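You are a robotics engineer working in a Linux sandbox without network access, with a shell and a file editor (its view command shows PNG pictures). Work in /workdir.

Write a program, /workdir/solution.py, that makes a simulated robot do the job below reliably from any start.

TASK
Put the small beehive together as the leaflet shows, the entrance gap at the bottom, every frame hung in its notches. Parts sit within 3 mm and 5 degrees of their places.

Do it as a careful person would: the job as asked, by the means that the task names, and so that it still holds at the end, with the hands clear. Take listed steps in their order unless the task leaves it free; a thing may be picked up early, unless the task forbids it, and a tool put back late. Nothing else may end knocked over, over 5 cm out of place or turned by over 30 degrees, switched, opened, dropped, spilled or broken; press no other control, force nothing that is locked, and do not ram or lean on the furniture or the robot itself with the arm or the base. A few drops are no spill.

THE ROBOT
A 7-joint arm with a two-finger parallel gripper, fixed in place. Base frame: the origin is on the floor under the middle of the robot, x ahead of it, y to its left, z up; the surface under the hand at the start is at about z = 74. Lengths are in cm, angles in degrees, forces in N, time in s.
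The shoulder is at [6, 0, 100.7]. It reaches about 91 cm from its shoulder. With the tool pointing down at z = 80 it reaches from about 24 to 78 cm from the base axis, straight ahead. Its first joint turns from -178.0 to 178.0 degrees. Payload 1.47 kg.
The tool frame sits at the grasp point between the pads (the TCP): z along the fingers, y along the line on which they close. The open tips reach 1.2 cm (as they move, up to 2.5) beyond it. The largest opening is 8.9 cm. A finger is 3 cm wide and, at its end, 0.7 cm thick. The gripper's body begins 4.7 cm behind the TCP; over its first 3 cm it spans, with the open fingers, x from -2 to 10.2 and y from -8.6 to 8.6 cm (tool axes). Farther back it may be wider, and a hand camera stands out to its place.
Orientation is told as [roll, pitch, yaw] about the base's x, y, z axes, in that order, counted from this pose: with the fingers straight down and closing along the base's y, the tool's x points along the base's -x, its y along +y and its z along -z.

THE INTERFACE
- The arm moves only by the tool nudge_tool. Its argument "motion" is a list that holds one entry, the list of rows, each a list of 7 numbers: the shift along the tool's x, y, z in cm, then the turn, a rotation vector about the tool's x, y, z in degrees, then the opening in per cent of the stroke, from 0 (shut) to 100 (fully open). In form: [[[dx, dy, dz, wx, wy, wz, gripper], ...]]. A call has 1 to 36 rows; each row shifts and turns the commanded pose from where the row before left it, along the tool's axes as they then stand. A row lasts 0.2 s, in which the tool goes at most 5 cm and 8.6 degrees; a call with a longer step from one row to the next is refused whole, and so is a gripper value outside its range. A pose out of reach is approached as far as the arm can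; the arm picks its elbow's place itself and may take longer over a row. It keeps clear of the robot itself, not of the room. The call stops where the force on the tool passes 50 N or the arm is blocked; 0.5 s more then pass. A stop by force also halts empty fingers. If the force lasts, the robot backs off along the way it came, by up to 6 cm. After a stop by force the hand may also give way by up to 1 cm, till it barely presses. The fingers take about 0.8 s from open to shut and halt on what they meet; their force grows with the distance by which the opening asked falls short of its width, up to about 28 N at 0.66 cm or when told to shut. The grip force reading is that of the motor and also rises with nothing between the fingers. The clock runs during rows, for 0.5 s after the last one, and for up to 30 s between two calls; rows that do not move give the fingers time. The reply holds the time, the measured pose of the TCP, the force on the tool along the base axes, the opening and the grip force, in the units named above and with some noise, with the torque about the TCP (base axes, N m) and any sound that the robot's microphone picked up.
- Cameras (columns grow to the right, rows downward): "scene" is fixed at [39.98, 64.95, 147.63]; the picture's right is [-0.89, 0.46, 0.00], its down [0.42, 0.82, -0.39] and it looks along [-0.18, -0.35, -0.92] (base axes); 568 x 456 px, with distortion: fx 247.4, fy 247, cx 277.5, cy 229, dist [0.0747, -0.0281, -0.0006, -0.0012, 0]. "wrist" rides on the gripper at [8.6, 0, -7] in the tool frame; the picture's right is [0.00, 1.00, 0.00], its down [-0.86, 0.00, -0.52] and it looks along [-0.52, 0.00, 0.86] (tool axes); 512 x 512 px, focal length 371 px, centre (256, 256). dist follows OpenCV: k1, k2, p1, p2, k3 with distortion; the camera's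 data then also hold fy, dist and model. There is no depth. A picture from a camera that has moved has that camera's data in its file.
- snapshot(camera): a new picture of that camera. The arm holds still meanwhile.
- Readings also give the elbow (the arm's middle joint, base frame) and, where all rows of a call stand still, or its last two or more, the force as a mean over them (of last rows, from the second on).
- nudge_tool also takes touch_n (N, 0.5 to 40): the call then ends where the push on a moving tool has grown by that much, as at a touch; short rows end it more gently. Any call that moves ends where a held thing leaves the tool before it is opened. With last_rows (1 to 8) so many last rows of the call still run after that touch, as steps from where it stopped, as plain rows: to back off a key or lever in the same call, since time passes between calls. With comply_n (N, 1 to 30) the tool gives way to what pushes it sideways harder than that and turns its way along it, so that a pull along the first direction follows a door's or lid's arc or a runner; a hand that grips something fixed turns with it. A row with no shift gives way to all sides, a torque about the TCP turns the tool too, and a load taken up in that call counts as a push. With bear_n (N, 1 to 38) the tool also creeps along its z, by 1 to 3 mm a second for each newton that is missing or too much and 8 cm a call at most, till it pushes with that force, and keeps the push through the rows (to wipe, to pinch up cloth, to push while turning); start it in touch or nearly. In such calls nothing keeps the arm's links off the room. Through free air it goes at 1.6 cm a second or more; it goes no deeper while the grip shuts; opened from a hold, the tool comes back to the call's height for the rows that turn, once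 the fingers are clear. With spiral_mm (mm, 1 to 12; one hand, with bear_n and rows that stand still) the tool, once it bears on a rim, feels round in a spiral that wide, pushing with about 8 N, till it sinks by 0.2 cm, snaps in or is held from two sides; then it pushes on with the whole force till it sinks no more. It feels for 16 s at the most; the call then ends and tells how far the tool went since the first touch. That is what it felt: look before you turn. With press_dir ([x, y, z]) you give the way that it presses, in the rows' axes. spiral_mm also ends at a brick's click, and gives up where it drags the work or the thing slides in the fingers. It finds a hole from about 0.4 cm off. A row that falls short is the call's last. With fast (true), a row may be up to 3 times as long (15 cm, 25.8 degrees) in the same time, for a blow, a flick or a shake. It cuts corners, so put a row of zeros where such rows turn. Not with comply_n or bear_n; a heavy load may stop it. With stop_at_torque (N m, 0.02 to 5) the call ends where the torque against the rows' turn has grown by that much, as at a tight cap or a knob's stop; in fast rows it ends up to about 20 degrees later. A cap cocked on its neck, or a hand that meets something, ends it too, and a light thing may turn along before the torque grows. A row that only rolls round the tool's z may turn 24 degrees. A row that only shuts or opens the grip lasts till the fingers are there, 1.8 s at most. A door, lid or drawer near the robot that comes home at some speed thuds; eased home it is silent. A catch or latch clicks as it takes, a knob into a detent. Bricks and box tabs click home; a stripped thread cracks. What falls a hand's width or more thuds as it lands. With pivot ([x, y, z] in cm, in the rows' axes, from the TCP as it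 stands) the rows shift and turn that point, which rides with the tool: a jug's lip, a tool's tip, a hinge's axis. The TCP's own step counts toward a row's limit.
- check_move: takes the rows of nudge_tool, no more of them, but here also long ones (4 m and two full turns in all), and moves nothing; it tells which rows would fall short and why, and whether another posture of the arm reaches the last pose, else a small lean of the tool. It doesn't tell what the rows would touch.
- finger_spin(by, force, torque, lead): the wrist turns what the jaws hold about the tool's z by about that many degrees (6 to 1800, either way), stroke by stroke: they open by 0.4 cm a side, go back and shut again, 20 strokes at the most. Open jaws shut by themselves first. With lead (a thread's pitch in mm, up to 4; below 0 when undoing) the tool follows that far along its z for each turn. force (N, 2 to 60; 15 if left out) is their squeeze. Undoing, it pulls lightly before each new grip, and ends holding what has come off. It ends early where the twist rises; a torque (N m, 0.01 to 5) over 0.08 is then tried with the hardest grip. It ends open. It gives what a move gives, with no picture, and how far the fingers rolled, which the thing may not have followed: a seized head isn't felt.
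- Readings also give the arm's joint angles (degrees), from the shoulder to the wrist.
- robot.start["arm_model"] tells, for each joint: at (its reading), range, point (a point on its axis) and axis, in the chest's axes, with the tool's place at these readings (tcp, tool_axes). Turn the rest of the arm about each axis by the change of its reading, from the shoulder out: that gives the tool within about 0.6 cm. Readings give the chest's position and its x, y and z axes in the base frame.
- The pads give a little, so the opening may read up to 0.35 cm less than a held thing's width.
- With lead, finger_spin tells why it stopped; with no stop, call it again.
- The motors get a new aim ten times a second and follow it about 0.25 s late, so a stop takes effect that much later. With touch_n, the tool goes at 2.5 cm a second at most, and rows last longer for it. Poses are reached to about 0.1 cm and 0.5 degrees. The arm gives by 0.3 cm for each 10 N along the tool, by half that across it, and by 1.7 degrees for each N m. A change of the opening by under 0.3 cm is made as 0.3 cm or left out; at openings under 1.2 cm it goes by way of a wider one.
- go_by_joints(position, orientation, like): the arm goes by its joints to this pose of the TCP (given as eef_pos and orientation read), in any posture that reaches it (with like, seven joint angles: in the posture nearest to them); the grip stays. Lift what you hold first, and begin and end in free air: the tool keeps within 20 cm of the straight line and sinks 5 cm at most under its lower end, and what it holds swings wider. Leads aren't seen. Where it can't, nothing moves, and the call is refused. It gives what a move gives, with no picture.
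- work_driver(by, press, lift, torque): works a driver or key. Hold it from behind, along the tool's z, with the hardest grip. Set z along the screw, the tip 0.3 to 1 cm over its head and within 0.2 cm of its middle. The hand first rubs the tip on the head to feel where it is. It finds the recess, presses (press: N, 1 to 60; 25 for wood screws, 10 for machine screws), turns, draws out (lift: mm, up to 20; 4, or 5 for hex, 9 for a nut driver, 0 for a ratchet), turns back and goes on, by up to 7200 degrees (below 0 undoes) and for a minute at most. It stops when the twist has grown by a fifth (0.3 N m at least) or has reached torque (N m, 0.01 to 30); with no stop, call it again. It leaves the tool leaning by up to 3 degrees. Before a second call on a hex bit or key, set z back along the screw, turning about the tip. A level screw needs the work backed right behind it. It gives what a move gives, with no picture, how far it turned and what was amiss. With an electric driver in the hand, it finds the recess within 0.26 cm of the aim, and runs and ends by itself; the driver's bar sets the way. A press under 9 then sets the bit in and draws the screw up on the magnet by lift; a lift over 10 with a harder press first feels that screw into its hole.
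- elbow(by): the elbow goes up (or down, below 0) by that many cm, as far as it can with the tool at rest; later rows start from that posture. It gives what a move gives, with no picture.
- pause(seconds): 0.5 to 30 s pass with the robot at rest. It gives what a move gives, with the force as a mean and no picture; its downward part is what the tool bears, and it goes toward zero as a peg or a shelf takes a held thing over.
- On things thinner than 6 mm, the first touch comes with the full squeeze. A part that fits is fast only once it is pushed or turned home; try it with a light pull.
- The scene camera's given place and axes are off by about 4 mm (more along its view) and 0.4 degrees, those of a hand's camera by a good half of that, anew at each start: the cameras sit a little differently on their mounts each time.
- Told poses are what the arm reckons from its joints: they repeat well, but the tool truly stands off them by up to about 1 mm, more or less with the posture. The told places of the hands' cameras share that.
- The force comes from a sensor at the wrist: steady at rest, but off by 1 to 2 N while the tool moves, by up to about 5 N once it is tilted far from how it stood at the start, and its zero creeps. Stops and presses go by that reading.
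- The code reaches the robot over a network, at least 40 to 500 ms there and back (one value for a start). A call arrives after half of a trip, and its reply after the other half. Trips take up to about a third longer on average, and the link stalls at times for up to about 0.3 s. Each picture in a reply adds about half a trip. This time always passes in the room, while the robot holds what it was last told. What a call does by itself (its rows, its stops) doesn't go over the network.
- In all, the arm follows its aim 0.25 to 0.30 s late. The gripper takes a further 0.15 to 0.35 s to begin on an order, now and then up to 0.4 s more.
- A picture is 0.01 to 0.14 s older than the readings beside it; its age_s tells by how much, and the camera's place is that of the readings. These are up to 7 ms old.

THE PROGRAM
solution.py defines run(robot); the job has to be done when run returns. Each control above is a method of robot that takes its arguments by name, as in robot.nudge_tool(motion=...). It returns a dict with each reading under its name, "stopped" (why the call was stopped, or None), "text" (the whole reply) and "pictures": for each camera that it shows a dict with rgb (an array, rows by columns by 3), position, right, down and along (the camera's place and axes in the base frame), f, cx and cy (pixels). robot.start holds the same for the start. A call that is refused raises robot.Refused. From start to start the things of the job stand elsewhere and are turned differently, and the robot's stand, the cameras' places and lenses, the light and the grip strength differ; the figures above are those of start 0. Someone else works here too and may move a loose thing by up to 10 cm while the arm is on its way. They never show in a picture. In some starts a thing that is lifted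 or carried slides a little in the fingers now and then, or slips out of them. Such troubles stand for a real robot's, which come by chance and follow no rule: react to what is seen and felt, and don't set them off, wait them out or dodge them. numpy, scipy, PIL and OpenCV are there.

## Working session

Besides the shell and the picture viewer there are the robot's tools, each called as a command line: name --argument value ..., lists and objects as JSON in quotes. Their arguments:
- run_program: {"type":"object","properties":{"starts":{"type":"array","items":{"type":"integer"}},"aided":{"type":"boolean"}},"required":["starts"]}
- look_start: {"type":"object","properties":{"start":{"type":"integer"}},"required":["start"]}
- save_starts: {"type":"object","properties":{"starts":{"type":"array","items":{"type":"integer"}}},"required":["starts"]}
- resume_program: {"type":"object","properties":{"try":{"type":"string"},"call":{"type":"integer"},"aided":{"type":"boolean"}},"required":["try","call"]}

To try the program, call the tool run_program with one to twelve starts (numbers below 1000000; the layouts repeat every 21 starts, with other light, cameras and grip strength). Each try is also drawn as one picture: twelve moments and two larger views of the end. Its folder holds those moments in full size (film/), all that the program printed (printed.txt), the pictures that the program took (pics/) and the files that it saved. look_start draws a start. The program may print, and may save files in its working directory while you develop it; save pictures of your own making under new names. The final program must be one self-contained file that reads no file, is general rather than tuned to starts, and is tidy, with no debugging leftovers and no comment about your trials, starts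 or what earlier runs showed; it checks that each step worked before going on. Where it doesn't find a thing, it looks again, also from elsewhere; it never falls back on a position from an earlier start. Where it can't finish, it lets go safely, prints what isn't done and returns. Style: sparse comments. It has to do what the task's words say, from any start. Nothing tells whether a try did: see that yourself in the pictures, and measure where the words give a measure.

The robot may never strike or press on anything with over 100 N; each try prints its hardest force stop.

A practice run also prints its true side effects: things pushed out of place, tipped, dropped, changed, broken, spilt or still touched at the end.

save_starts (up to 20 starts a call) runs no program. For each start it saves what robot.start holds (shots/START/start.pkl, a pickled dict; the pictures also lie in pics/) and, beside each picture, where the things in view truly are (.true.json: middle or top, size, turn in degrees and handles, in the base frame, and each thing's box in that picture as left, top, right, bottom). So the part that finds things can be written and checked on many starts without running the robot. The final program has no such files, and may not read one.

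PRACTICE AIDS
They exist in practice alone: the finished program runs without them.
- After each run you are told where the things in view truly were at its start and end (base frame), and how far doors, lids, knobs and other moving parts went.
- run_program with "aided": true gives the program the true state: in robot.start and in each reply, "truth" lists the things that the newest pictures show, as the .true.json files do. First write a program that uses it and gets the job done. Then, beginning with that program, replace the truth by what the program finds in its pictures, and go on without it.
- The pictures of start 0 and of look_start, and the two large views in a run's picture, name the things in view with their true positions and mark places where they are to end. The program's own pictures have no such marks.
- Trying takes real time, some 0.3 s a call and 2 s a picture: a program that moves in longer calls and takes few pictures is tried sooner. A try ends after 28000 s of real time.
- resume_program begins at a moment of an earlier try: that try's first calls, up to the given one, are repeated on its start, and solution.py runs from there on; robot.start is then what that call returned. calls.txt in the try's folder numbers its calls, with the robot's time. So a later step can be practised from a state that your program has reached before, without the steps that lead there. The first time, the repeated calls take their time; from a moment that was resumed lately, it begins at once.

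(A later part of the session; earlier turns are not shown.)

View /workdir/v/a.png

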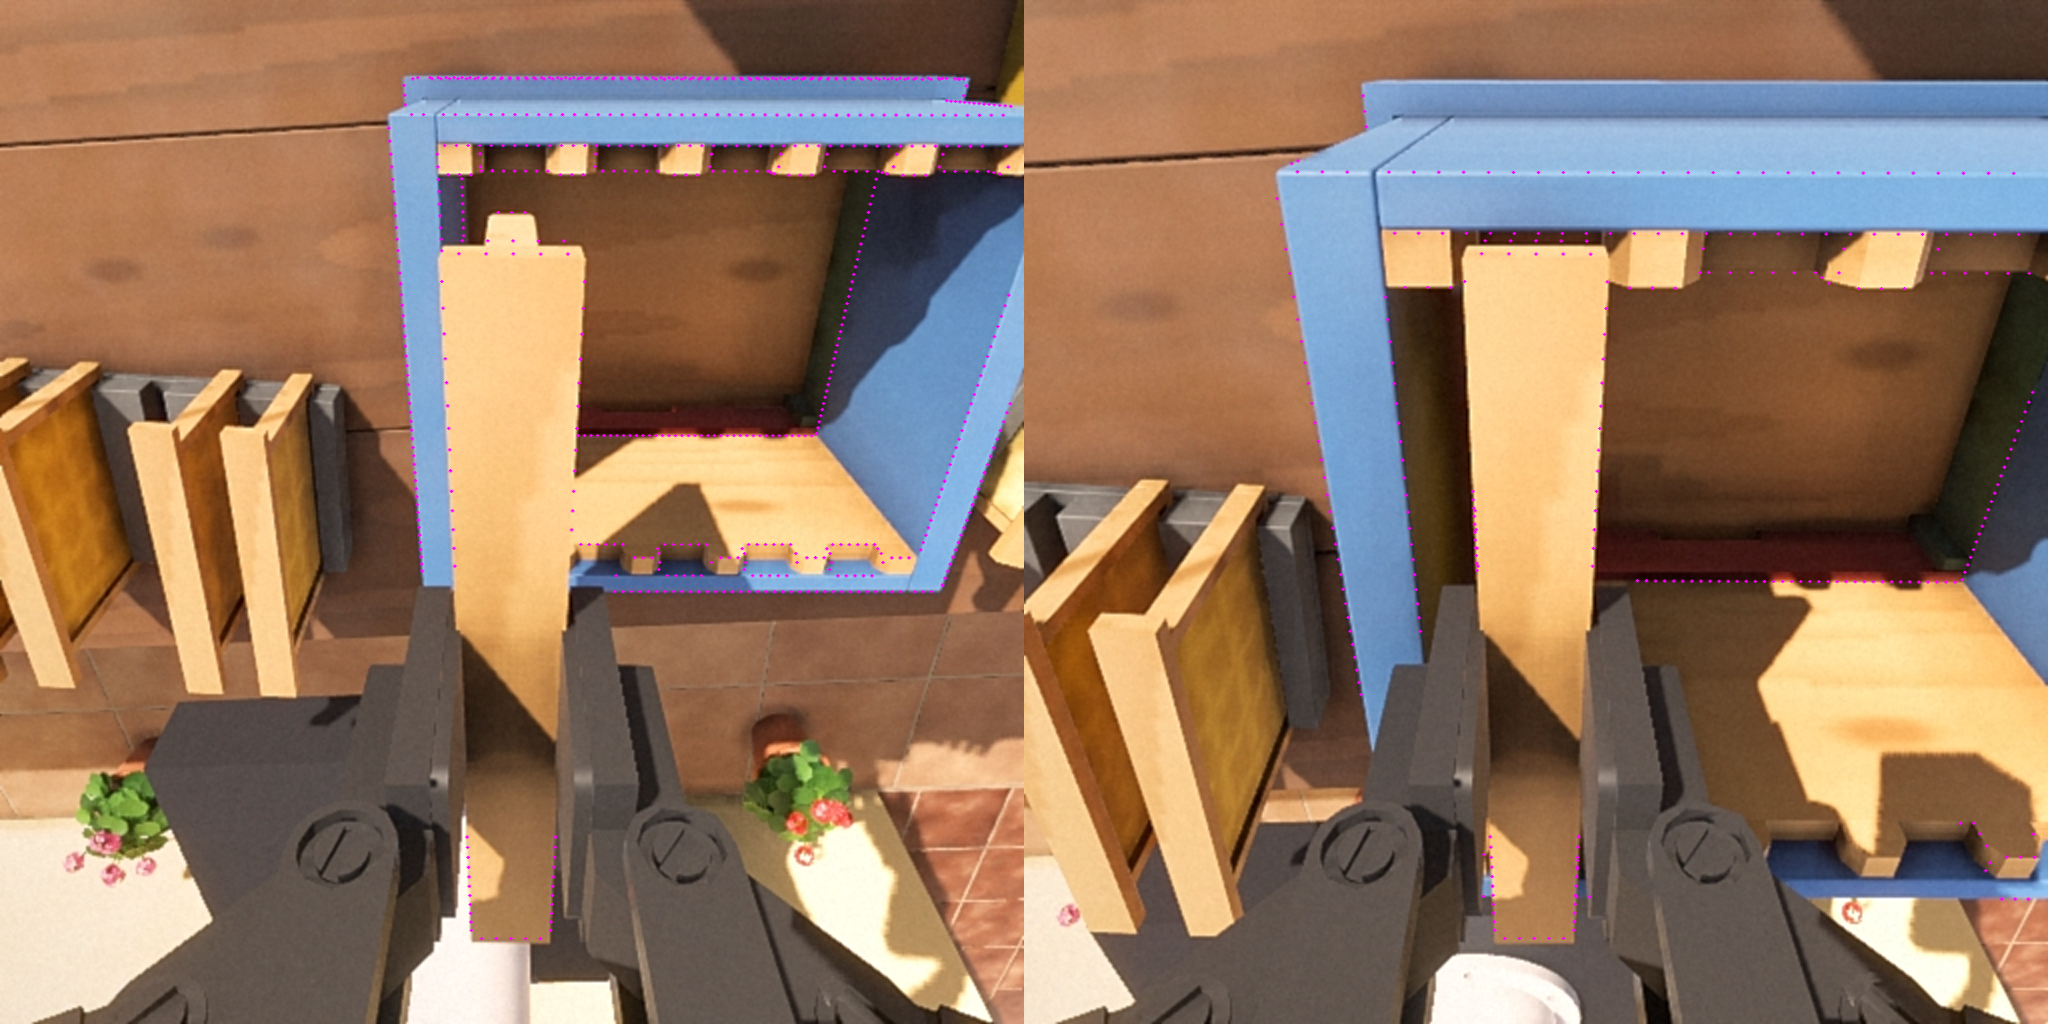

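```bash
cd /workdir; ls; ls src dev runs; wc -l src/*
```

```text
a.txt
b.txt
ba.pkl
build.sh
cam.py
col.pkl
core.py
dev
dims.py
full.py
g.py
lay
lg.sh
lib0.py
meas.py
mkdev.sh
pics
runs
sheet.py
shots
show.py
solution.py
src
start0
t1.py
t10.py
t11.py
t2.py
t3.py
t4.py
t5.py
t6.py
t7.py
t8.py
t9.py
tr.py
v
dev:
a.py
rec.py
survey.py

runs:
002_start1
004_start3
005_start3
006_start3
007_start3
008_start3
009_start0
009_start13
010_start0
010_start1
010_start10
010_start12
010_start13
010_start14
010_start2
010_start20
010_start4
010_start6
010_start7
010_start9
011_start11
011_start15
011_start16
011_start17
011_start18
011_start19
011_start3
011_start5
011_start8
012_start3

src:
10_geom.py
20_shapes.py
30_fit.py
40_find.py
50_arm.py
60_plan.py
70_job.py
   62 src/10_geom.py
  105 src/20_shapes.py
  228 src/30_fit.py
  124 src/40_find.py
  144 src/50_arm.py
  165 src/60_plan.py
  297 src/70_job.py
 1125 total
```

```bash
cd /workdir; cat src/10_geom.py src/20_shapes.py src/30_fit.py
```

```text
"""Assembles the small beehive. Lengths are in cm, angles in degrees, poses are 4x4 matrices."""
import functools
import itertools
from dataclasses import dataclass

import cv2
import numpy as np
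from scipy.spatial.transform import Rotation

TABLE = 74.0
UP = np.array([0.0, 0.0, 1.0])


# ---------------------------------------------------------------- poses

def pose(p=(0, 0, 0), rot=None):
    T = np.eye(4)
    T[:3, 3] = p
    if rot is not None:
        T[:3, :3] = rot
    return T


def turn(vector):
    return Rotation.from_rotvec(vector, degrees=True).as_matrix()


def flat(x=0.0, y=0.0, z=0.0, yaw=0.0):
    return pose((x, y, z), turn(UP * yaw))


def inv(T):
    return pose(-T[:3, :3].T @ T[:3, 3], T[:3, :3].T)


def apply(T, points):
    return np.asarray(points, float) @ T[:3, :3].T + T[:3, 3]


def step_of(twist):
    return pose(twist[:3], turn(twist[3:]))


def twist_of(T):
    return np.r_[T[:3, 3], Rotation.from_matrix(T[:3, :3]).as_rotvec(degrees=True)]


def yaw_of(T):
    return np.degrees(np.arctan2(-T[0, 1], T[1, 1]))


def tilt_of(T):
    return np.degrees(np.arccos(np.clip(T[2, 2], -1, 1)))


def wrap(angle, period=360.0):
    return (angle + period / 2) % period - period / 2


def norm(v):
    return np.linalg.norm(v, axis=-1)

# ---------------------------------------------------------------- the things, as unions of painted solids

NONE, WOOD, GREEN, RED, BLUE, YELLOW, WHITE, MESH, OTHER, HAND = range(10)


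class Shape:
    """Boxes are (x0, x1, y0, y1, z0, z1, paint), discs round the z axis (radius, z0, z1, paint)."""

    def __init__(self, boxes=(), discs=(), spacing=0.3):
        table = np.array([*boxes, *((-r, r, -r, r, *rest) for r, *rest in discs)], float)
        self.lo, self.hi, self.paint = table[:, 0:6:2], table[:, 1:6:2], table[:, 6].astype(int)
        self.round = np.arange(len(table)) >= len(boxes)
        self.low, self.high = self.lo.min(0), self.hi.max(0)
        keys = {}
        self.face = np.array([[keys.setdefault((k, round(row[k], 2), row[6]), len(keys)) for k in range(6)]
                              for row in table])
        edges = [(np.zeros((0, 3)),) * 2]
        edges += [edge for k in np.flatnonzero(~self.round & (self.paint < MESH)) for edge in self._straight(k, spacing)]
        for r, _, top, _ in discs:
            angles = np.linspace(0, 2 * np.pi, int(12 * r / spacing), endpoint=False)
            out = np.column_stack([np.cos(angles), np.sin(angles), 0 * angles])
            edges.append((r * out + top * UP, np.cross(UP, out)))
        self.points, self.tangents = (np.vstack(part) for part in zip(*edges))

    def paint_at(self, points):
        inside = ((points[:, None] > self.lo) & (points[:, None] < self.hi)).all(2)
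        inside &= ~self.round | (norm(points[:, None, :2]) < self.hi[:, 0])
        return np.where(inside.any(1), self.paint[inside.argmax(1)], NONE)

    def _straight(self, index, spacing):
        lo, hi, paint, eye = self.lo[index], self.hi[index], self.paint[index], np.eye(3)
        for k, s, t in itertools.product(range(3), (-1, 1), (-1, 1)):
            a, b = s * eye[(k + 1) % 3], t * eye[(k + 2) % 3]
            count = int((hi[k] - lo[k] - 0.1) / spacing)
            along = (np.arange(count) - (count - 1) / 2) * spacing
            p = (lo + hi) / 2 + (a + b) * (hi - lo) / 2 + along[:, None] * eye[k]
            left, right, corner = (self.paint_at(p + 0.02 * d) for d in (a - b, b - a, a + b))
            convex = (left == NONE) & (right == NONE)
            seam = ((left == NONE) & (right > paint)) | ((right == NONE) & (left > paint))
            keep = (convex | seam) & (corner == NONE)
            yield p[keep], np.tile(eye[k], (keep.sum(), 1))


def mirrored(x0, x1, y0, y1, z0, z1, paint):
    xs, ys = {(x0, x1), (-x1, -x0)}, {(y0, y1), (-y1, -y0)}
    return [(*x, *y, z0, z1, paint) for x in sorted(xs) for y in sorted(ys)]


def ring(x, y, wall_x, wall_y, z0, z1, paint):
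    return (mirrored(x - wall_x, x, -y, y, z0, z1, paint)
            + mirrored(wall_x - x, x - wall_x, y - wall_y, y, z0, z1, paint))


def hive_floor():
    boxes = [(-9.2, 9.2, -10.5, 7.5, 0, 1.2, WOOD), (-8, 8, 6.3, 7.5, 1.2, 4, GREEN)]
    boxes += mirrored(8, 9.2, -7.5, 7.5, 1.2, 4, GREEN)
    for x in ((-8, -7.2), (7.2, 8)):
        boxes += [(*x, -7.5, -7.1, 1.2, 4, GREEN), (*x, -5.67, -5.2, 1.2, 4, GREEN)]
    return Shape(boxes)


def hive_box(skirt, top, paint):
    boxes = ring(9.2, 7.5, 1.2, 0.7, skirt, top, paint)
    boxes += ring(9.85, 8.15, 0.47, 0.47, 0, skirt, paint) + ring(9.85, 8.15, 0.65, 0.65, skirt, skirt + 1.2, paint)
    boxes += mirrored(-8, 8, 6.1, 6.8, skirt, top - 0.93, WOOD)
    for x0, x1 in ((0.9, 2.1), (3.9, 5.1), (6.9, 8)):
        boxes += mirrored(x0, x1, 6.1, 6.8, top - 0.93, top - 0.1, WOOD)
    return Shape(boxes)


def comb_frame(top):
    return Shape([(-0.8, 0.8, -6.75, 6.75, top - 0.7, top, WOOD), (-0.5, 0.5, -5.1, 5.1, 0, top - 0.7, OTHER)]
                 + mirrored(-0.5, 0.5, 5.1, 5.7, 0, top - 0.7, WOOD))


SHAPES = {
    'floor': hive_floor(),
    'entrance block': Shape([(-7.9, 7.9, -0.6, 0.6, 0.8, 2.7, RED)] + mirrored(1.8, 7.9, -0.6, 0.6, 0, 0.8, RED)),
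    'brood box': hive_box(1.2, 11.2, BLUE),
    'honey box': hive_box(2.0, 8.5, YELLOW),
    'deep frame': comb_frame(9.2),
    'shallow frame': comb_frame(5.7),
    'excluder': Shape(ring(9.2, 7.5, 1.2, 1.2, 0, 1.1, WOOD) + [(-8, 8, -6.3, 6.3, 0, 0.3, MESH)]),
    'crown board': Shape(ring(9.2, 7.5, 1.2, 1.2, 0, 1.1, WOOD) + [(-8, 8, -6.3, 6.3, 0, 0.4, WOOD)],
                         [(1.2, 0, 0.41, OTHER)]),
    'bung': Shape(discs=[(1.56, 0.4, 2.0, WOOD), (1.1, 0, 0.4, WOOD)]),
    'roof': Shape(ring(9.85, 8.15, 0.47, 0.47, 0, 3.9, GREEN)
                  + [(-9.85, 9.85, -8.15, 8.15, 3.9, 4.2, WHITE), (-4.5, 4.5, -0.8, 0.8, 4.2, 6.0, GREEN)]),
    'leaflet': Shape([(-21, 21, 0, 30, -0.3, 0, WHITE)], spacing=0.6),
    'rack': Shape([(-2.7, 2.7, -5.2, 5.2, 0, 2.4, OTHER)]),
}


def tip_reach(width):
    return np.sqrt(5.5 ** 2 - (width / 2 - 0.9) ** 2) - 3.0


def finger_boxes(width):
    """The fingers with their links, in the tool frame, at this opening."""
    half, tip = width / 2, tip_reach(width)
    steps = ((1.65, 0.7, 0, 1.6), (1.65, 1.3, 1.6, 3.5), (1.9, 2.1, 3.5, 4.6), (1.9, 3.4, 4.6, 7.3))
    return [box for x, thick, near, far in steps
            for box in mirrored(-x, x, half, half + thick, tip - far, tip - near, HAND)]


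# ---------------------------------------------------------------- fitting shapes to the edges in pictures

RESTING = (5, 5, 0.01, 0.01, 0.01, 20)


class View:
    """One picture of the hand camera, with the tool's pose and opening at the time."""

    def __init__(self, picture, tool, width, mount):
        self.rgb = picture['rgb'].astype(np.float32)
        self.f, self.centre = picture['f'], np.array([picture['cx'], picture['cy']]) - 0.5
        axes = Rotation.from_matrix(np.column_stack([picture[k] for k in ('right', 'down', 'along')]))
        self.camera = pose(picture['position'], axes.as_matrix()) @ mount
        self.tool, self.fingers = tool, Shape(finger_boxes(width))
        self.soft, self.level = cv2.GaussianBlur(self.rgb, (0, 0), 1), np.median(self.rgb.max(2))
        coarse = np.dstack(np.meshgrid(*(np.arange(0.0, n + 8, 8) for n in self.rgb.shape[1::-1])))
        hit = cast(self.camera, self.rays(coarse).reshape(-1, 3), [(self.fingers, tool)])[2]
        self.clear = (hit == NONE).reshape(coarse.shape[:2]).astype(np.float32)

    def pixels(self, in_camera):
        return self.centre + self.f * in_camera[..., :2] / np.maximum(in_camera[..., 2:], 0.1)

    def rays(self, pixels):
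        return np.concatenate([(pixels - self.centre) / self.f, np.ones(pixels.shape[:-1] + (1,))], -1)

    def inside(self, pixels, margin=3):
        return ((pixels > margin) & (pixels < np.array(self.rgb.shape[1::-1]) - 1 - margin)).all(-1)


def sample(image, pixels, mode=cv2.INTER_LINEAR):
    pixels = pixels.astype(np.float32)
    return cv2.remap(image, pixels[..., 0], pixels[..., 1], mode, borderMode=cv2.BORDER_REPLICATE)


def cast(camera, rays, bodies):
    """Depth, face number and paint of what each ray meets first; bodies are (shape, pose) pairs."""
    depth = np.full(len(rays), np.inf)
    face, paint = np.full(len(rays), -1), np.full(len(rays), NONE)
    for number, (shape, T) in enumerate(bodies):
        local = inv(T) @ camera
        eye, d = local[:3, 3], rays @ local[:3, :3].T
        d[np.abs(d) < 1e-9] = 1e-9
        a, b = (shape.low - eye) / d, (shape.high - eye) / d
        which = np.flatnonzero(np.maximum(np.minimum(a, b).max(1), 0) < np.maximum(a, b).min(1))
        d = d[which]
        a, b = (shape.lo - eye) / d[:, None], (shape.hi - eye) / d[:, None]
        entry, leave = np.minimum(a, b), np.maximum(a, b)
        for k in np.flatnonzero(shape.round):
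            square = (d[:, :2] ** 2).sum(1)
            nearest = -(d[:, :2] @ eye[:2]) / square
            half = np.sqrt(np.maximum(nearest ** 2 - (eye[:2] @ eye[:2] - shape.hi[k, 0] ** 2) / square, 0))
            entry[:, k, :2], leave[:, k, :2] = (nearest - half)[:, None], (nearest + half)[:, None]
        near = entry.max(2)
        near[(near >= leave.min(2)) | (near < 0)] = np.inf
        rows, solid = np.arange(len(d)), near.argmin(1)
        axis = entry[rows, solid].argmax(1)
        first = near[rows, solid] < depth[which]
        depth[which[first]] = near[rows, solid][first]
        face[which[first]] = (1000 * number + shape.face[solid, 2 * axis + (d[rows, axis] < 0)])[first]
        paint[which[first]] = shape.paint[solid][first]
    return depth, face, paint


def outline(view, shape, T, points):
    """These edge points in the camera's frame and as pixels, the edges' normals and their foreshortening."""
    local = inv(view.camera) @ T
    p = apply(local, shape.points[points])
    pixels = view.pixels(p)
    t = view.pixels(p + 0.01 * shape.tangents[points] @ local[:3, :3].T) - pixels
    length = np.maximum(norm(t), 1e-9)
    return p, pixels, t[:, ::-1] * [-1, 1] / length[:, None], length * p[:, 2] / (0.01 * view.f)


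def clean_edges(view, shape, T, others):
    """The edge points that show with a plain face on both sides, and the paints of those faces."""
    p, pixels, normal, stretch = outline(view, shape, T, slice(None))
    points = np.flatnonzero(view.inside(pixels, 6) & (p[:, 2] > 2) & (stretch > 0.3))
    bodies = [(shape, T), (view.fingers, view.tool), *others]
    points = points[cast(view.camera, view.rays(pixels[points]), bodies)[0] > p[points, 2] - 0.1]
    probes = pixels[points] + np.array([-3.5, -0.7, 0.7, 3.5])[:, None, None] * normal[points]
    _, face, paint = (a.reshape(4, -1) for a in cast(view.camera, view.rays(probes).reshape(-1, 3), bodies))
    good = (face[0] == face[1]) & (face[2] == face[3]) & (face[1] != face[2]) & (paint != HAND).all(0)
    return points[good], paint[1:3].T[good]


def find_edges(view, pixels, normal, reach):
    """For each point, how far along its normal the picture's edge lies, and how much to trust that."""
    offsets = np.arange(-reach - 3, reach + 3.1, 0.5)
    across = pixels[:, None] + offsets[:, None] * normal[:, None]
    sideways = (normal[:, ::-1] * [-1, 1])[:, None]
    profile = sum(sample(view.rgb, across + k * sideways, cv2.INTER_CUBIC) for k in (-2, -1, 0, 1, 2)) / 5
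    step = np.zeros(profile.shape[:2])
    step[:, 2:-2] = norm(profile[:, 4:] - profile[:, :-4])
    contrast = step / (profile.mean(2) + 40)
    peak = np.zeros(step.shape, bool)
    peak[:, 6:-6] = ((step >= np.roll(step, 1, 1)) & (step > np.roll(step, -1, 1)))[:, 6:-6]
    merit = peak * contrast / (contrast + 0.15) * np.exp(-0.5 * (offsets / reach) ** 2)
    rows, best = np.arange(len(step)), np.clip(merit.argmax(1), 1, len(offsets) - 2)
    a, b, c = (step[rows, best + k] for k in (-1, 0, 1))
    found = offsets[best] + 0.25 * np.clip((a - c) / np.minimum(a - 2 * b + c, -1e-6), -1, 1)
    return found, peak[rows, best] * np.clip((contrast[rows, best] - 0.04) / 0.2, 0, 1)


def jacobians(view, T, body_points, p, normal):
    """Change of the offsets along the normals with a twist of the body, and with one of the camera."""
    g = np.column_stack([normal, -(normal * p[:, :2]).sum(1) / p[:, 2]]) * (view.f / p[:, 2:])
    h = g @ (inv(view.camera) @ T)[:3, :3]
    return np.hstack([h, np.radians(np.cross(body_points, h))]), -np.hstack([g, np.radians(np.cross(p, g))])


def oriented_edges(image, floor):
    """Edge directions as doubled-angle vectors, whose length saturates above the floor."""
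    gx, gy = (cv2.Sobel(image, cv2.CV_32F, *order).reshape(*image.shape[:2], -1) for order in ((1, 0), (0, 1)))
    xx, yy, xy = (gx * gx).sum(2), (gy * gy).sum(2), (gx * gy).sum(2)
    return np.dstack([xx - yy, 2 * xy]) / (xx + yy + floor ** 2)[..., None]


def ramp(value, start, end):
    return np.clip((value - start) / (end - start), 0, 1)


def likeness(view, pixels):
    """How much the picture looks like each paint at these pixels, by paint."""
    hue, vivid, value = np.moveaxis(cv2.cvtColor(sample(view.soft, pixels), cv2.COLOR_RGB2HSV), -1, 0)
    warm = ramp(hue, 80, 65)
    wood = ramp(hue, 27, 35) * warm * np.maximum(ramp(vivid, 0.15, 0.3), ramp(value, 235, 250))
    return {WOOD: wood, MESH: 1 - wood,
            YELLOW: wood * ramp(hue, 34, 42),
            GREEN: ramp(hue, 60, 85) * ramp(hue, 190, 175) * ramp(vivid, 0.05, 0.15),
            BLUE: ramp(hue, 180, 195) * ramp(hue, 250, 235) * ramp(vivid, 0.15, 0.3),
            RED: ramp(np.abs(wrap(hue - 2)), 16, 10) * ramp(vivid, 0.25, 0.4),
            WHITE: ramp(vivid, 0.3, 0.2) * ramp(value / view.level, 0.4, 0.7)}


def colour_match(views, shape, T, others):
    """The share of the shape's visible faces that has the right colour."""
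    corners = apply(T, list(itertools.product(*zip(shape.low, shape.high))))
    scores = [np.zeros(0)]
    for view in views:
        box = np.clip(view.pixels(apply(inv(view.camera), corners)), 0, view.centre * 2)
        pixels = np.stack(np.meshgrid(*np.linspace(box.min(0), box.max(0), 24).T), -1).reshape(1, -1, 2)
        _, face, paint = cast(view.camera, view.rays(pixels[0]), [(shape, T), (view.fingers, view.tool), *others])
        scores += [like[0, (face // 1000 == 0) & (paint == key)] for key, like in likeness(view, pixels).items()]
    scores = np.concatenate(scores)
    return scores.sum() / (len(scores) + 1)


def match_edges(view, shape, T, edges, reach):
    p, pixels, normal, _ = outline(view, shape, T, edges)
    return (*find_edges(view, pixels, normal, reach), *jacobians(view, T, shape.points[edges], p, normal))


def robust_step(J, offsets, weights, spread, drift, reach):
    """The step that best explains the offsets, given a prior of that spread from which we stand off by drift."""
    step, prior = np.zeros(J.shape[1]), np.asarray(spread, float) ** -2.0
    for scale in np.geomspace(reach / 2, 0.5, 8):
        w = weights / (1 + ((offsets - J @ step) / scale) ** 2) ** 2
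        information = J.T @ (J * w[:, None]) + np.diag(prior)
        step = np.linalg.solve(information, J.T @ (w * offsets) - prior * drift)
    return step, information


@dataclass
class Fit:
    T: np.ndarray
    support: float = 0.0
    weakest: float = 0.0
    count: int = 0
    doubt: np.ndarray = None


def fit(views, shape, start, others, spread, reaches=(6, 4, 2.5, 2.5)):
    """Moves the shape onto the pictures' edges; support is the share of its edges that they then show."""
    T = start
    for number, reach in enumerate(reaches):
        if number in (0, len(reaches) - 1):
            visible = [(view, clean_edges(view, shape, T, others)[0]) for view in views]
        parts = [match_edges(view, shape, T, edges, reach) for view, edges in visible if len(edges) > 5]
        if not parts:
            return Fit(start)
        offsets, weights, J, _ = (np.concatenate(part) for part in zip(*parts))
        step, information = robust_step(J, offsets, weights, spread, twist_of(inv(start) @ T), reach)
        T = T @ step_of(step)
    shown = weights * (np.abs(offsets - J @ step) < 1.0)
    ways = np.concatenate([np.abs(shape.tangents[edges]).argmax(1) for _, edges in visible if len(edges) > 5])
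    weakest = min(shown[ways == way].sum() / ((ways == way).sum() + 1) for way in (0, 1))
    return Fit(T, shown.mean(), weakest, len(offsets), np.sqrt(np.diag(np.linalg.inv(information))))


def sweep(view, shape, T, others, moves):
    """Of these moves of the shape (in the base frame), the pose that lies best on the picture's edges."""
    edges, _ = clean_edges(view, shape, T, others)
    if len(edges) < 10:
        return T
    edges = edges[::len(edges) // 250 + 1]
    normal = outline(view, shape, T, edges)[2]
    doubled = np.column_stack([normal[:, 0] ** 2 - normal[:, 1] ** 2, 2 * normal[:, 0] * normal[:, 1]])
    image = cv2.GaussianBlur(view.rgb, (0, 0), 1.5)
    field = cv2.GaussianBlur(oriented_edges(image, 0.25 * (image.mean(2) + 40)), (0, 0), 1.5)
    local = inv(view.camera) @ moves @ T
    pixels = view.pixels(shape.points[edges] @ local[:, :3, :3].transpose(0, 2, 1) + local[:, None, :3, 3])
    scores = np.maximum((sample(field, pixels) * doubled).sum(2), 0) * view.inside(pixels)
    return moves[scores.sum(1).argmax()] @ T


def mount_error(views, bodies):
    """How the camera sits off its told place, from things that stand still in all the views."""
    poses, error = [T for _, T in bodies], np.eye(4)
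    told = [view.camera for view in views]
    visible = [(view, k, clean_edges(view, *bodies[k], bodies[:k] + bodies[k + 1:])[0][::2])
               for view in views for k in range(len(bodies))]
    for reach in (6, 4, 3, 2.5):
        parts = []
        for view, k, edges in visible:
            if len(edges) > 5:
                offsets, weights, of_body, of_camera = match_edges(view, bodies[k][0], poses[k], edges, reach)
                J = np.zeros((len(edges), 6 + 6 * len(bodies)))
                J[:, :6], J[:, 6 + 6 * k:12 + 6 * k] = of_camera, of_body
                parts.append((J, offsets, weights))
        drift = np.concatenate([twist_of(error)] + [twist_of(inv(a) @ b) for (_, a), b in zip(bodies, poses)])
        step, _ = robust_step(*map(np.concatenate, zip(*parts)), (0.3,) * 6 + RESTING * len(bodies), drift, reach)
        error = error @ step_of(step[:6])
        poses = [T @ step_of(twist) for T, twist in zip(poses, step[6:].reshape(-1, 6))]
        for view, camera in zip(views, told):
            view.camera = camera @ error
    return error, poses
```

```bash
cd /workdir; cat src/40_find.py src/50_arm.py src/60_plan.py
```

```text
# ---------------------------------------------------------------- finding things

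CELL = 0.4


@dataclass(eq=False)
class Thing:
    kind: str
    T: np.ndarray
    placed: bool = False

    @property
    def shape(self):
        return SHAPES[self.kind]


def bodies(things):
    return [(thing.shape, thing.T) for thing in things]


def plane_map(views, grid, z, paint):
    """What the views agree on in the level plane at z: likeness to the paint, and edges."""
    total, count = np.zeros(grid.shape[:2] + (3,), np.float32), np.full(grid.shape[:2], 0.3, np.float32)
    points = np.dstack([grid, np.full(grid.shape[:2], z)])
    for view in views:
        p = apply(inv(view.camera), points)
        pixels = view.pixels(p)
        seen = view.inside(pixels) & (p[..., 2] > 5)
        if not seen.any():
            continue
        box = np.s_[tuple(slice(k.min(), k.max() + 1) for k in np.nonzero(seen))]
        pixels = pixels[box]
        seen = seen[box] & (sample(view.clear, pixels / 8) > 0.99)
        image = sample(view.soft, pixels)
        edges = oriented_edges(image, 0.6 * (image.mean(2) + 40))
        total[box] += seen[..., None] * np.dstack([likeness(view, pixels)[paint], edges])
        count[box] += seen
    return total / count[..., None]


@functools.cache
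def templates(kind, tilt, height, paint):
    """The shape's faces at that height as seen from above, for every few degrees of yaw."""
    shape, rest = SHAPES[kind], pose(rot=turn(tilt))
    size = int(norm(np.maximum(-shape.low, shape.high)[:2] if kind != 'leaflet' else [21]) / CELL) + 4
    axis = np.arange(-3 * size - 1, 3 * size + 2) * CELL / 3
    rays = np.dstack([*np.meshgrid(axis, -axis), np.full((len(axis),) * 2, 1e4)]) / 1e4
    depth, _, paints = cast(pose(1e4 * UP, turn([180, 0, 0])), rays.reshape(-1, 3), [(shape, rest)])
    z, paints = (1e4 - depth).reshape(len(axis), -1), paints.reshape(len(axis), -1)
    face = (np.abs(z - height) < (0.6 if kind == 'leaflet' else 0.2)) & (paints != NONE)
    own = (np.abs(z - height) < 1) & (paints == paint)
    round_it = cv2.dilate(own.astype(np.uint8), np.ones((13, 13))).astype(bool) & (paints != paint)
    layers = np.dstack([own / own.sum() - round_it / round_it.sum(), face]).astype(np.float32)
    result = []
    for yaw in range(0, {'bung': 1, 'floor': 360, 'leaflet': 360}.get(kind, 180), 4):
        spun = cv2.warpAffine(layers, cv2.getRotationMatrix2D((3 * size + 1,) * 2, -yaw, 1), layers.shape[:2])
        small = cv2.resize(spun, (2 * size + 1,) * 2, interpolation=cv2.INTER_AREA)
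        edges = oriented_edges(small[..., 1].copy(), 2.0)
        result.append((yaw, np.dstack([9 * small[..., 0], edges / norm(edges).sum()]).astype(np.float32)))
    return size, result


def candidates(views, area, kind, tilt, lift, height, paint, most):
    """Likely poses of such a thing in the area, resting tilted so with its origin lift over the table."""
    size, turned = templates(kind, tilt, height, paint)
    axes = (np.arange(low - size * CELL, high + size * CELL, CELL) for low, high in zip(*area))
    grid = np.dstack(np.meshgrid(*axes))
    features = plane_map(views, grid, TABLE + lift + height, paint)
    scores = np.array([cv2.matchTemplate(features, template, cv2.TM_CCORR) for _, template in turned])
    best = scores.max(0)
    peaks = np.argwhere(best == cv2.dilate(best, np.ones((7, 7))))
    peaks = sorted(peaks, key=lambda k: -best[tuple(k)])[:most]
    return [(best[i, j], flat(*grid[i + size, j + size], TABLE + lift, turned[scores[:, i, j].argmax()][0])
             @ pose(rot=turn(tilt))) for i, j in peaks]


LEVEL = (0, 0, 0)
# How each kind may rest: tilt, lift, and the height and paint of its most telling faces.
RESTS = {
    'leaflet': [((60, 0, 0), 0.5, 0.6, WHITE)],
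    'brood box': [(LEVEL, 0, 11.2, BLUE)],
    'honey box': [(LEVEL, 0, 8.5, YELLOW)],
    'floor': [(LEVEL, 0, 4.0, GREEN)],
    'roof': [(LEVEL, 0, 4.2, WHITE)],
    'deep frame': [(LEVEL, 0.6, 9.2, WOOD), (LEVEL, 0, 9.2, WOOD)],
    'shallow frame': [(LEVEL, 0.6, 5.7, WOOD), (LEVEL, 0, 5.7, WOOD)],
    'crown board': [(LEVEL, 0, 1.1, WOOD)],
    'excluder': [(LEVEL, 0, 1.1, WOOD)],
    'entrance block': [(LEVEL, 0, 2.7, RED)],
    'bung': [(LEVEL, 0, 2.0, WOOD)],
}


def footprint(thing):
    corners = apply(thing.T, list(itertools.product(*zip(thing.shape.low, thing.shape.high))))
    return cv2.convexHull(corners[:, :2].astype(np.float32))


def overlap(a, b):
    first, second = footprint(a), footprint(b)
    return cv2.intersectConvexConvex(first, second)[0] / min(cv2.contourArea(first), cv2.contourArea(second))


def detect(views, area, kinds, known):
    """Finds as many things of these kinds (a list, with repeats) as it can, apart from the known ones."""
    rated, solid = [], [thing for thing in known if thing.kind != 'rack']
    for kind in dict.fromkeys(kinds):
        for rest in RESTS[kind]:
            for score, T in candidates(views, area, kind, *rest, kinds.count(kind) + (7 if 'frame' in kind else 2)):
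                if score < 0.55 or any(overlap(Thing(kind, T), other) > 0.2 for other in solid):
                    continue
                found = fit(views, SHAPES[kind], T, bodies(solid), RESTING)
                colour = colour_match(views, SHAPES[kind], found.T, bodies(solid))
                if found.support > 0.35 and colour > 0.45:
                    rated.append((score ** 2 * found.support * colour, Thing(kind, found.T)))
    wanted, things = list(kinds), []
    for merit, thing in sorted(rated, key=lambda pair: -pair[0]):
        if thing.kind in wanted and merit > 0.2 and all(overlap(thing, other) < 0.2 for other in things):
            wanted.remove(thing.kind)
            things.append(thing)
            LOG('detect', thing.kind, round(merit, 2), thing.T[:3, 3].round(2), round(yaw_of(thing.T), 1))
    return things


# ---------------------------------------------------------------- the arm

DOWN = np.diag([-1.0, 1.0, -1.0])
SHOULDER = np.array([6.0, 0.0, 100.7])
UPPER_ARM, FOREARM, WRIST_OFFSET, HAND_LENGTH = 29.77, 35.12, 7.6, 24.7
STROKE = 8.89


def azimuth(p):
    return np.degrees(np.arctan2(p[1] - SHOULDER[1], p[0] - SHOULDER[0]))


def radius(p):
    return norm(p[:2] - SHOULDER[:2])


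def from_polar(q):
    """The tool's pose for (azimuth, radius, z, spin, tilt, tilt); spin is its yaw counted from the azimuth."""
    p = np.r_[SHOULDER[:2], q[2]] + turn(UP * q[0])[:, 0] * q[1]
    return pose(p, turn(UP * (q[0] + q[3])) @ turn([q[4], q[5], 0]) @ DOWN)


def to_polar(T):
    p, rot = T[:3, 3], T[:3, :3] @ DOWN
    axis = np.cross(UP, rot[:, 2])
    tilt = axis / max(norm(axis), 1e-9) * tilt_of(rot)
    level = turn(-tilt) @ rot
    return np.r_[azimuth(p), radius(p), p[2], (yaw_of(level) - azimuth(p)) % 360, (tilt @ level)[:2]]


def pointing(target, distance, spin, outward=0.0):
    """The tool pointing at the target from that far, its fingers leaning away from the shoulder."""
    rot = turn(UP * azimuth(target)) @ turn([0, -outward, 0]) @ turn(UP * spin) @ DOWN
    return pose(target - distance * rot[:, 2], rot)


def lifted(T, by):
    return pose(UP * by) @ T


def wrist_centre(T):
    axis = T[:3, 2]
    flange = T[:3, 3] - HAND_LENGTH * axis - SHOULDER
    across = flange - axis * (flange @ axis)
    return flange - WRIST_OFFSET * across / norm(across)


def spare_reach(T):
    distance = norm(wrist_centre(T))
    return min(UPPER_ARM + FOREARM - 0.6 - distance, distance - 20, radius(T[:3, 3]) - 18)


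def spare_spin(T):
    sideways = np.degrees(np.arcsin(T[:3, 2] @ turn(UP * azimuth(T[:3, 3]))[:, 1]))
    return 160 - abs(to_polar(T)[3] - 180) - 1.5 * abs(sideways)


def corner_angle(a, b, opposite):
    return np.degrees(np.arccos(np.clip((a * a + b * b - opposite ** 2) / (2 * a * b), -1, 1)))


def plain_posture(T):
    """Roughly the joint angles for this pose with the elbow straight up."""
    w, q = wrist_centre(T), to_polar(T)
    second = np.degrees(np.arctan2(norm(w[:2]), w[2])) - corner_angle(UPPER_ARM, norm(w), FOREARM) - 10.2
    fourth = 202.9 - corner_angle(UPPER_ARM, FOREARM, norm(w))
    outward = np.degrees(np.arcsin(T[:3, 2] @ turn(UP * q[0])[:, 0]))
    return [float(a) for a in (azimuth(w + SHOULDER), second, 0, fourth, 0, 180 - second - fourth - outward, 180 - q[3])]


def split(start, end, step, angle):
    """Poses on the straight way from start to end, at most so far apart."""
    shift, vector = end[:3, 3] - start[:3, 3], twist_of(inv(start) @ end)[3:]
    count = int(max(norm(shift) / step, norm(vector) / angle)) + 1
    return [pose(start[:3, 3] + shift * t, start[:3, :3] @ turn(vector * t)) for t in np.arange(1, count + 1) / count]


def arc(start, end):
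    """Poses on the way round the shoulder between two polar poses, a row apart."""
    change = np.abs(end - start)
    length = norm([np.radians(change[0]) * max(start[1], end[1]), change[1], change[2]])
    angle = norm([abs(end[0] + end[3] - start[0] - start[3]), change[4], change[5]])
    count = int(max(length / 4.5, angle / 7.5)) + 1
    return [from_polar(q) for q in np.linspace(start, end, count + 1)[1:]]


class Arm:
    """Keeps the commanded pose (aim) beside the measured one (tool)."""

    def __init__(self, robot):
        self.robot = robot
        self.read(robot.start)
        self.aim, self.opening, self.mount = self.tool, STROKE, np.eye(4)

    def read(self, reply):
        self.tool = pose(reply['eef_pos'], Rotation.from_euler('xyz', reply['orientation'], True).as_matrix() @ DOWN)
        self.width, self.joints, self.stopped = reply['width'], reply['joint angles'], reply['stopped']
        self.force, self.torque = np.array(reply['ft_force']), np.array(reply['torque'])

    def follow(self, poses, **options):
        """Goes through the poses, one a row; False if it stopped on the way."""
        for first in range(0, len(poses), 36):
            path = [self.aim] + poses[first:first + 36]
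            rows = [[*map(float, twist_of(inv(a) @ b)), 100 * self.opening / STROKE] for a, b in zip(path, path[1:])]
            self.read(self.robot.nudge_tool(motion=[rows], **options))
            self.aim = path[-1]
            if self.stopped:
                way = [T for a, b in zip(path, path[1:]) for T in split(a, b, 0.05, 0.5)]
                self.aim = min(way, key=lambda T: norm(T[:3, 3] - self.tool[:3, 3]))
            miss = twist_of(inv(self.aim) @ self.tool)
            if norm(miss[:3]) > 0.5 or norm(miss[3:]) > 2:
                self.aim = self.tool
            if self.stopped or norm(miss[:3]) > 1.5:
                return False
        return True

    def move(self, T, step=3.0, angle=6.0, **options):
        return self.follow(split(self.aim, T, step, angle), **options)

    def rise(self, by, **options):
        return self.move(lifted(self.aim, by), **options)

    def straighten(self):
        """Brings a drifted elbow back up, with the tool at its place."""
        if abs(self.joints[2]) > 25:
            angles = Rotation.from_matrix(self.aim[:3, :3] @ DOWN).as_euler('xyz', True)
            try:
                self.read(self.robot.go_by_joints(position=self.aim[:3, 3].tolist(), orientation=angles.tolist(),
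                                                  like=plain_posture(self.aim)))
            except self.robot.Refused:
                pass

    def fingers(self, opening):
        self.opening = opening
        self.follow([self.aim])

    def rest(self):
        self.read(self.robot.pause(seconds=0.5))

    def view(self):
        self.rest()
        return View(self.robot.snapshot(camera='wrist')['pictures']['wrist'], self.tool, self.width, self.mount)


# ---------------------------------------------------------------- room for the hand, and grips

def skin(boxes, spacing):
    """Points all over the faces of these boxes."""
    points = []
    for box in boxes:
        axes = [np.linspace(a, b, int((b - a) / spacing) + 2) for a, b in zip(box[0:6:2], box[1:6:2])]
        grid = np.stack(np.meshgrid(*axes, indexing='ij'), -1)
        inner = np.zeros(grid.shape[:3], bool)
        inner[1:-1, 1:-1, 1:-1] = True
        points.append(grid[~inner])
    return np.vstack(points)


@functools.cache
def hand_points(opening):
    """Points on the finger ends, and on the rest of the hand."""
    wide = opening / 2 + 4.2
    body = [(-2, 2, -wide, wide, -7.7, -4.7), (-3.8, 3.8, -6, 6, -20, -7.7), (2, 10.4, -1.8, 1.8, -12, -5.5),
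            (-7, -3.8, -2, 2, -16, -9), (-5, 5, -5, 5, -32, -20)]
    return skin(finger_boxes(opening)[:4], 0.5), skin(body + finger_boxes(opening)[4:], 1.5)


def distance(points, things, most=5.0):
    """The least distance from the points to the things, below 0 where they sink in."""
    least = most
    for thing in things:
        shape, p = thing.shape, apply(inv(thing.T), points)
        p = p[((p > shape.low - least) & (p < shape.high + least)).all(1), None]
        if len(p):
            gap = np.maximum(shape.lo - p, p - shape.hi)
            least = min(least, (norm(np.maximum(gap, 0)) + np.minimum(gap.max(2), 0)).min())
    return min(least, points[:, 2].min() - TABLE)


def forearm_points(T):
    w = wrist_centre(T)
    ahead = turn(UP * azimuth(w + SHOULDER))
    elbow = UPPER_ARM * ahead @ turn([0, plain_posture(T)[1] + 10.2, 0]) @ UP
    return SHOULDER + np.linspace(w, elbow, 12)


def body_room(T, opening, things):
    return min(distance(apply(T, hand_points(opening)[1]), things), distance(forearm_points(T), things, 12) - 7)


@dataclass
class Bar:
    """A part of a thing to pinch: the middle of its top, its direction, and how the fingers may take it."""
    top: tuple
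    yaw: float
    thickness: float
    depth: float
    gap: float
    shifts: tuple = (0,)
    leans: tuple = (0,)
    skews: tuple = (0,)
    cost: float = 0.0


def walls(top, long_side, thickness, depth, leans):
    return ([Bar((0, y, top), 0, thickness, depth, 1.8, (0, 2.5, 5), leans) for y in (-long_side, long_side)]
            + [Bar((x, 0, top), 90, 1.2, depth, 1.8, (0, 2, 4), leans, cost=1.0) for x in (-8.6, 8.6)])


BARS = {
    'entrance block': [Bar((0, 0, 2.7), 0, 1.2, 1.8, 1.6, (0, 2, 4), (0, 15, 30))],
    'brood box': walls(11.2, 6.8, 1.4, 3.4, (0, 15)),
    'honey box': walls(8.5, 6.8, 1.4, 3.4, (0, 15)),
    'deep frame': [Bar((0, 0, 9.2), 90, 1.6, 1.1, 0.7, (0, 1.5, 3), (0, 10, 20))],
    'shallow frame': [Bar((0, 0, 5.7), 90, 1.6, 1.1, 0.7, (0, 1.5, 3), (0, 10, 20))],
    'excluder': walls(1.1, 6.9, 1.2, 0.65, (0,)),
    'crown board': walls(1.1, 6.9, 1.2, 0.6, (0,)),
    'bung': [Bar((0, 0, 2.0), yaw, 3.1, 1.3, 1.4, leans=(0, 15, 30, 40)) for yaw in range(0, 180, 30)],
    'roof': [Bar((0, 0, 6.0), 0, 1.6, 1.55, 1.8, (0, 1.5, 3), (0, 15, 30, 45), (0, 15, 30, 45, 60))],
}


@dataclass
class Grip:
    """The tool in the thing's frame as it comes (entry), and once the jaws have turned the thing in line (held)."""
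    bar: Bar
    entry: np.ndarray
    held: np.ndarray
    opening: float
    cost: float


def signed(values):
    return sorted({sign * value for value in values for sign in (-1, 1)})


@functools.cache
def grips(kind):
    result = []
    for bar in BARS[kind]:
        for flip, shift, lean, skew in itertools.product((0, 180), *map(signed, (bar.shifts, bar.leans, bar.skews))):
            middle = flat(*bar.top, bar.yaw + flip) @ pose((shift, 0, 0))
            dip = min(1.3 * abs(np.sin(np.radians(lean))), bar.depth - 0.5)
            tool = pose((0, 0, dip - bar.depth), turn([0, lean, 0]) @ DOWN) @ pose((0, 0, -tip_reach(bar.thickness)))
            across = (bar.thickness + 3.6 * abs(np.sin(np.radians(skew)))) / np.cos(np.radians(skew))
            cost = bar.cost + 1.5 * abs(shift) + abs(lean) / 8 + abs(skew) / 10
            result.append(Grip(bar, middle @ flat(yaw=skew) @ tool, middle @ tool, min(across + bar.gap, STROKE), cost))
    return sorted(result, key=lambda grip: grip.cost)


@functools.cache
def thing_points(kind):
    shape = SHAPES[kind]
    return skin([np.column_stack([shape.low, shape.high]).ravel()], 1.5)


def awkwardness(T, opening, lift, things):
    """What it costs to have the tool at T and straight above it; infinite where that can't be done."""
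    reach, spin = min(spare_reach(T), spare_reach(lifted(T, lift))), spare_spin(T)
    if reach < 0 or spin < 0:
        return np.inf
    tips, body = distance(apply(T, hand_points(opening)[0]), things), body_room(T, opening, things)
    if tips < 0.03 or body < 0.4:
        return np.inf
    return (2 * ramp(reach, 2.5, 0) + 2 * ramp(spin, 25, 0) + ramp(spin, 160, 0)
            + ramp(tips, 0.4, 0) + 8 * ramp(body, 2.5, 0.4))


def choose_grip(thing, goals, lift, things):
    """The cost of the best grip with the best of the goals, and the two."""
    others, best = [other for other in things if other is not thing], (np.inf, None, None)
    for grip in grips(thing.kind):
        if grip.cost > best[0]:
            break
        at_start = grip.cost + awkwardness(thing.T @ grip.entry, grip.opening, lift, others)
        if at_start < best[0] and not np.allclose(grip.entry, grip.held):
            turned = apply(lifted(thing.T @ grip.entry @ inv(grip.held), 0.5), thing_points(thing.kind))
            at_start += 30 * ramp(distance(turned, others), 0.4, -1)
        for goal in goals:
            if at_start < best[0]:
                cost = at_start + awkwardness(goal @ grip.held, grip.bar.thickness + grip.bar.gap, lift, others)
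                best = min(best, (cost, grip, goal), key=lambda option: option[0])
    return best


def within_reach(q, z):
    """The polar pose q at height z, drawn in as far as the arm needs."""
    q = np.r_[q[:2], z, q[3:]]
    while spare_reach(from_polar(q)) < 0.3 and q[1] > 40:
        q[1] -= 0.5
    return q


def route(start, end, room):
    """The lowest way up, round and down between two polar poses that leaves room, else the roomiest."""
    ends = [(from_polar(q)[:3, 3], room(from_polar(q))) for q in (start, end)]
    best = (-np.inf, None)
    for z in np.arange(max(start[2], end[2]), 128, 3.0).tolist() or [max(start[2], end[2])]:
        stops = [start, within_reach(start, z), within_reach(end, z), end]
        legs = [arc(a, b) for a, b in zip(stops, stops[1:])]
        way = [T for leg in legs for T in leg]
        checked = [T for a, b in zip(way, way[1:]) for T in split(a, b, 2.5, 8)]
        slack = min(room(T) - min(4, *(gap - 0.3 + 0.3 * norm(T[:3, 3] - p) for p, gap in ends)) for T in checked)
        best = max(best, (slack, legs), key=lambda option: option[0])
        if slack >= 0:
            break
    return best[1]
```

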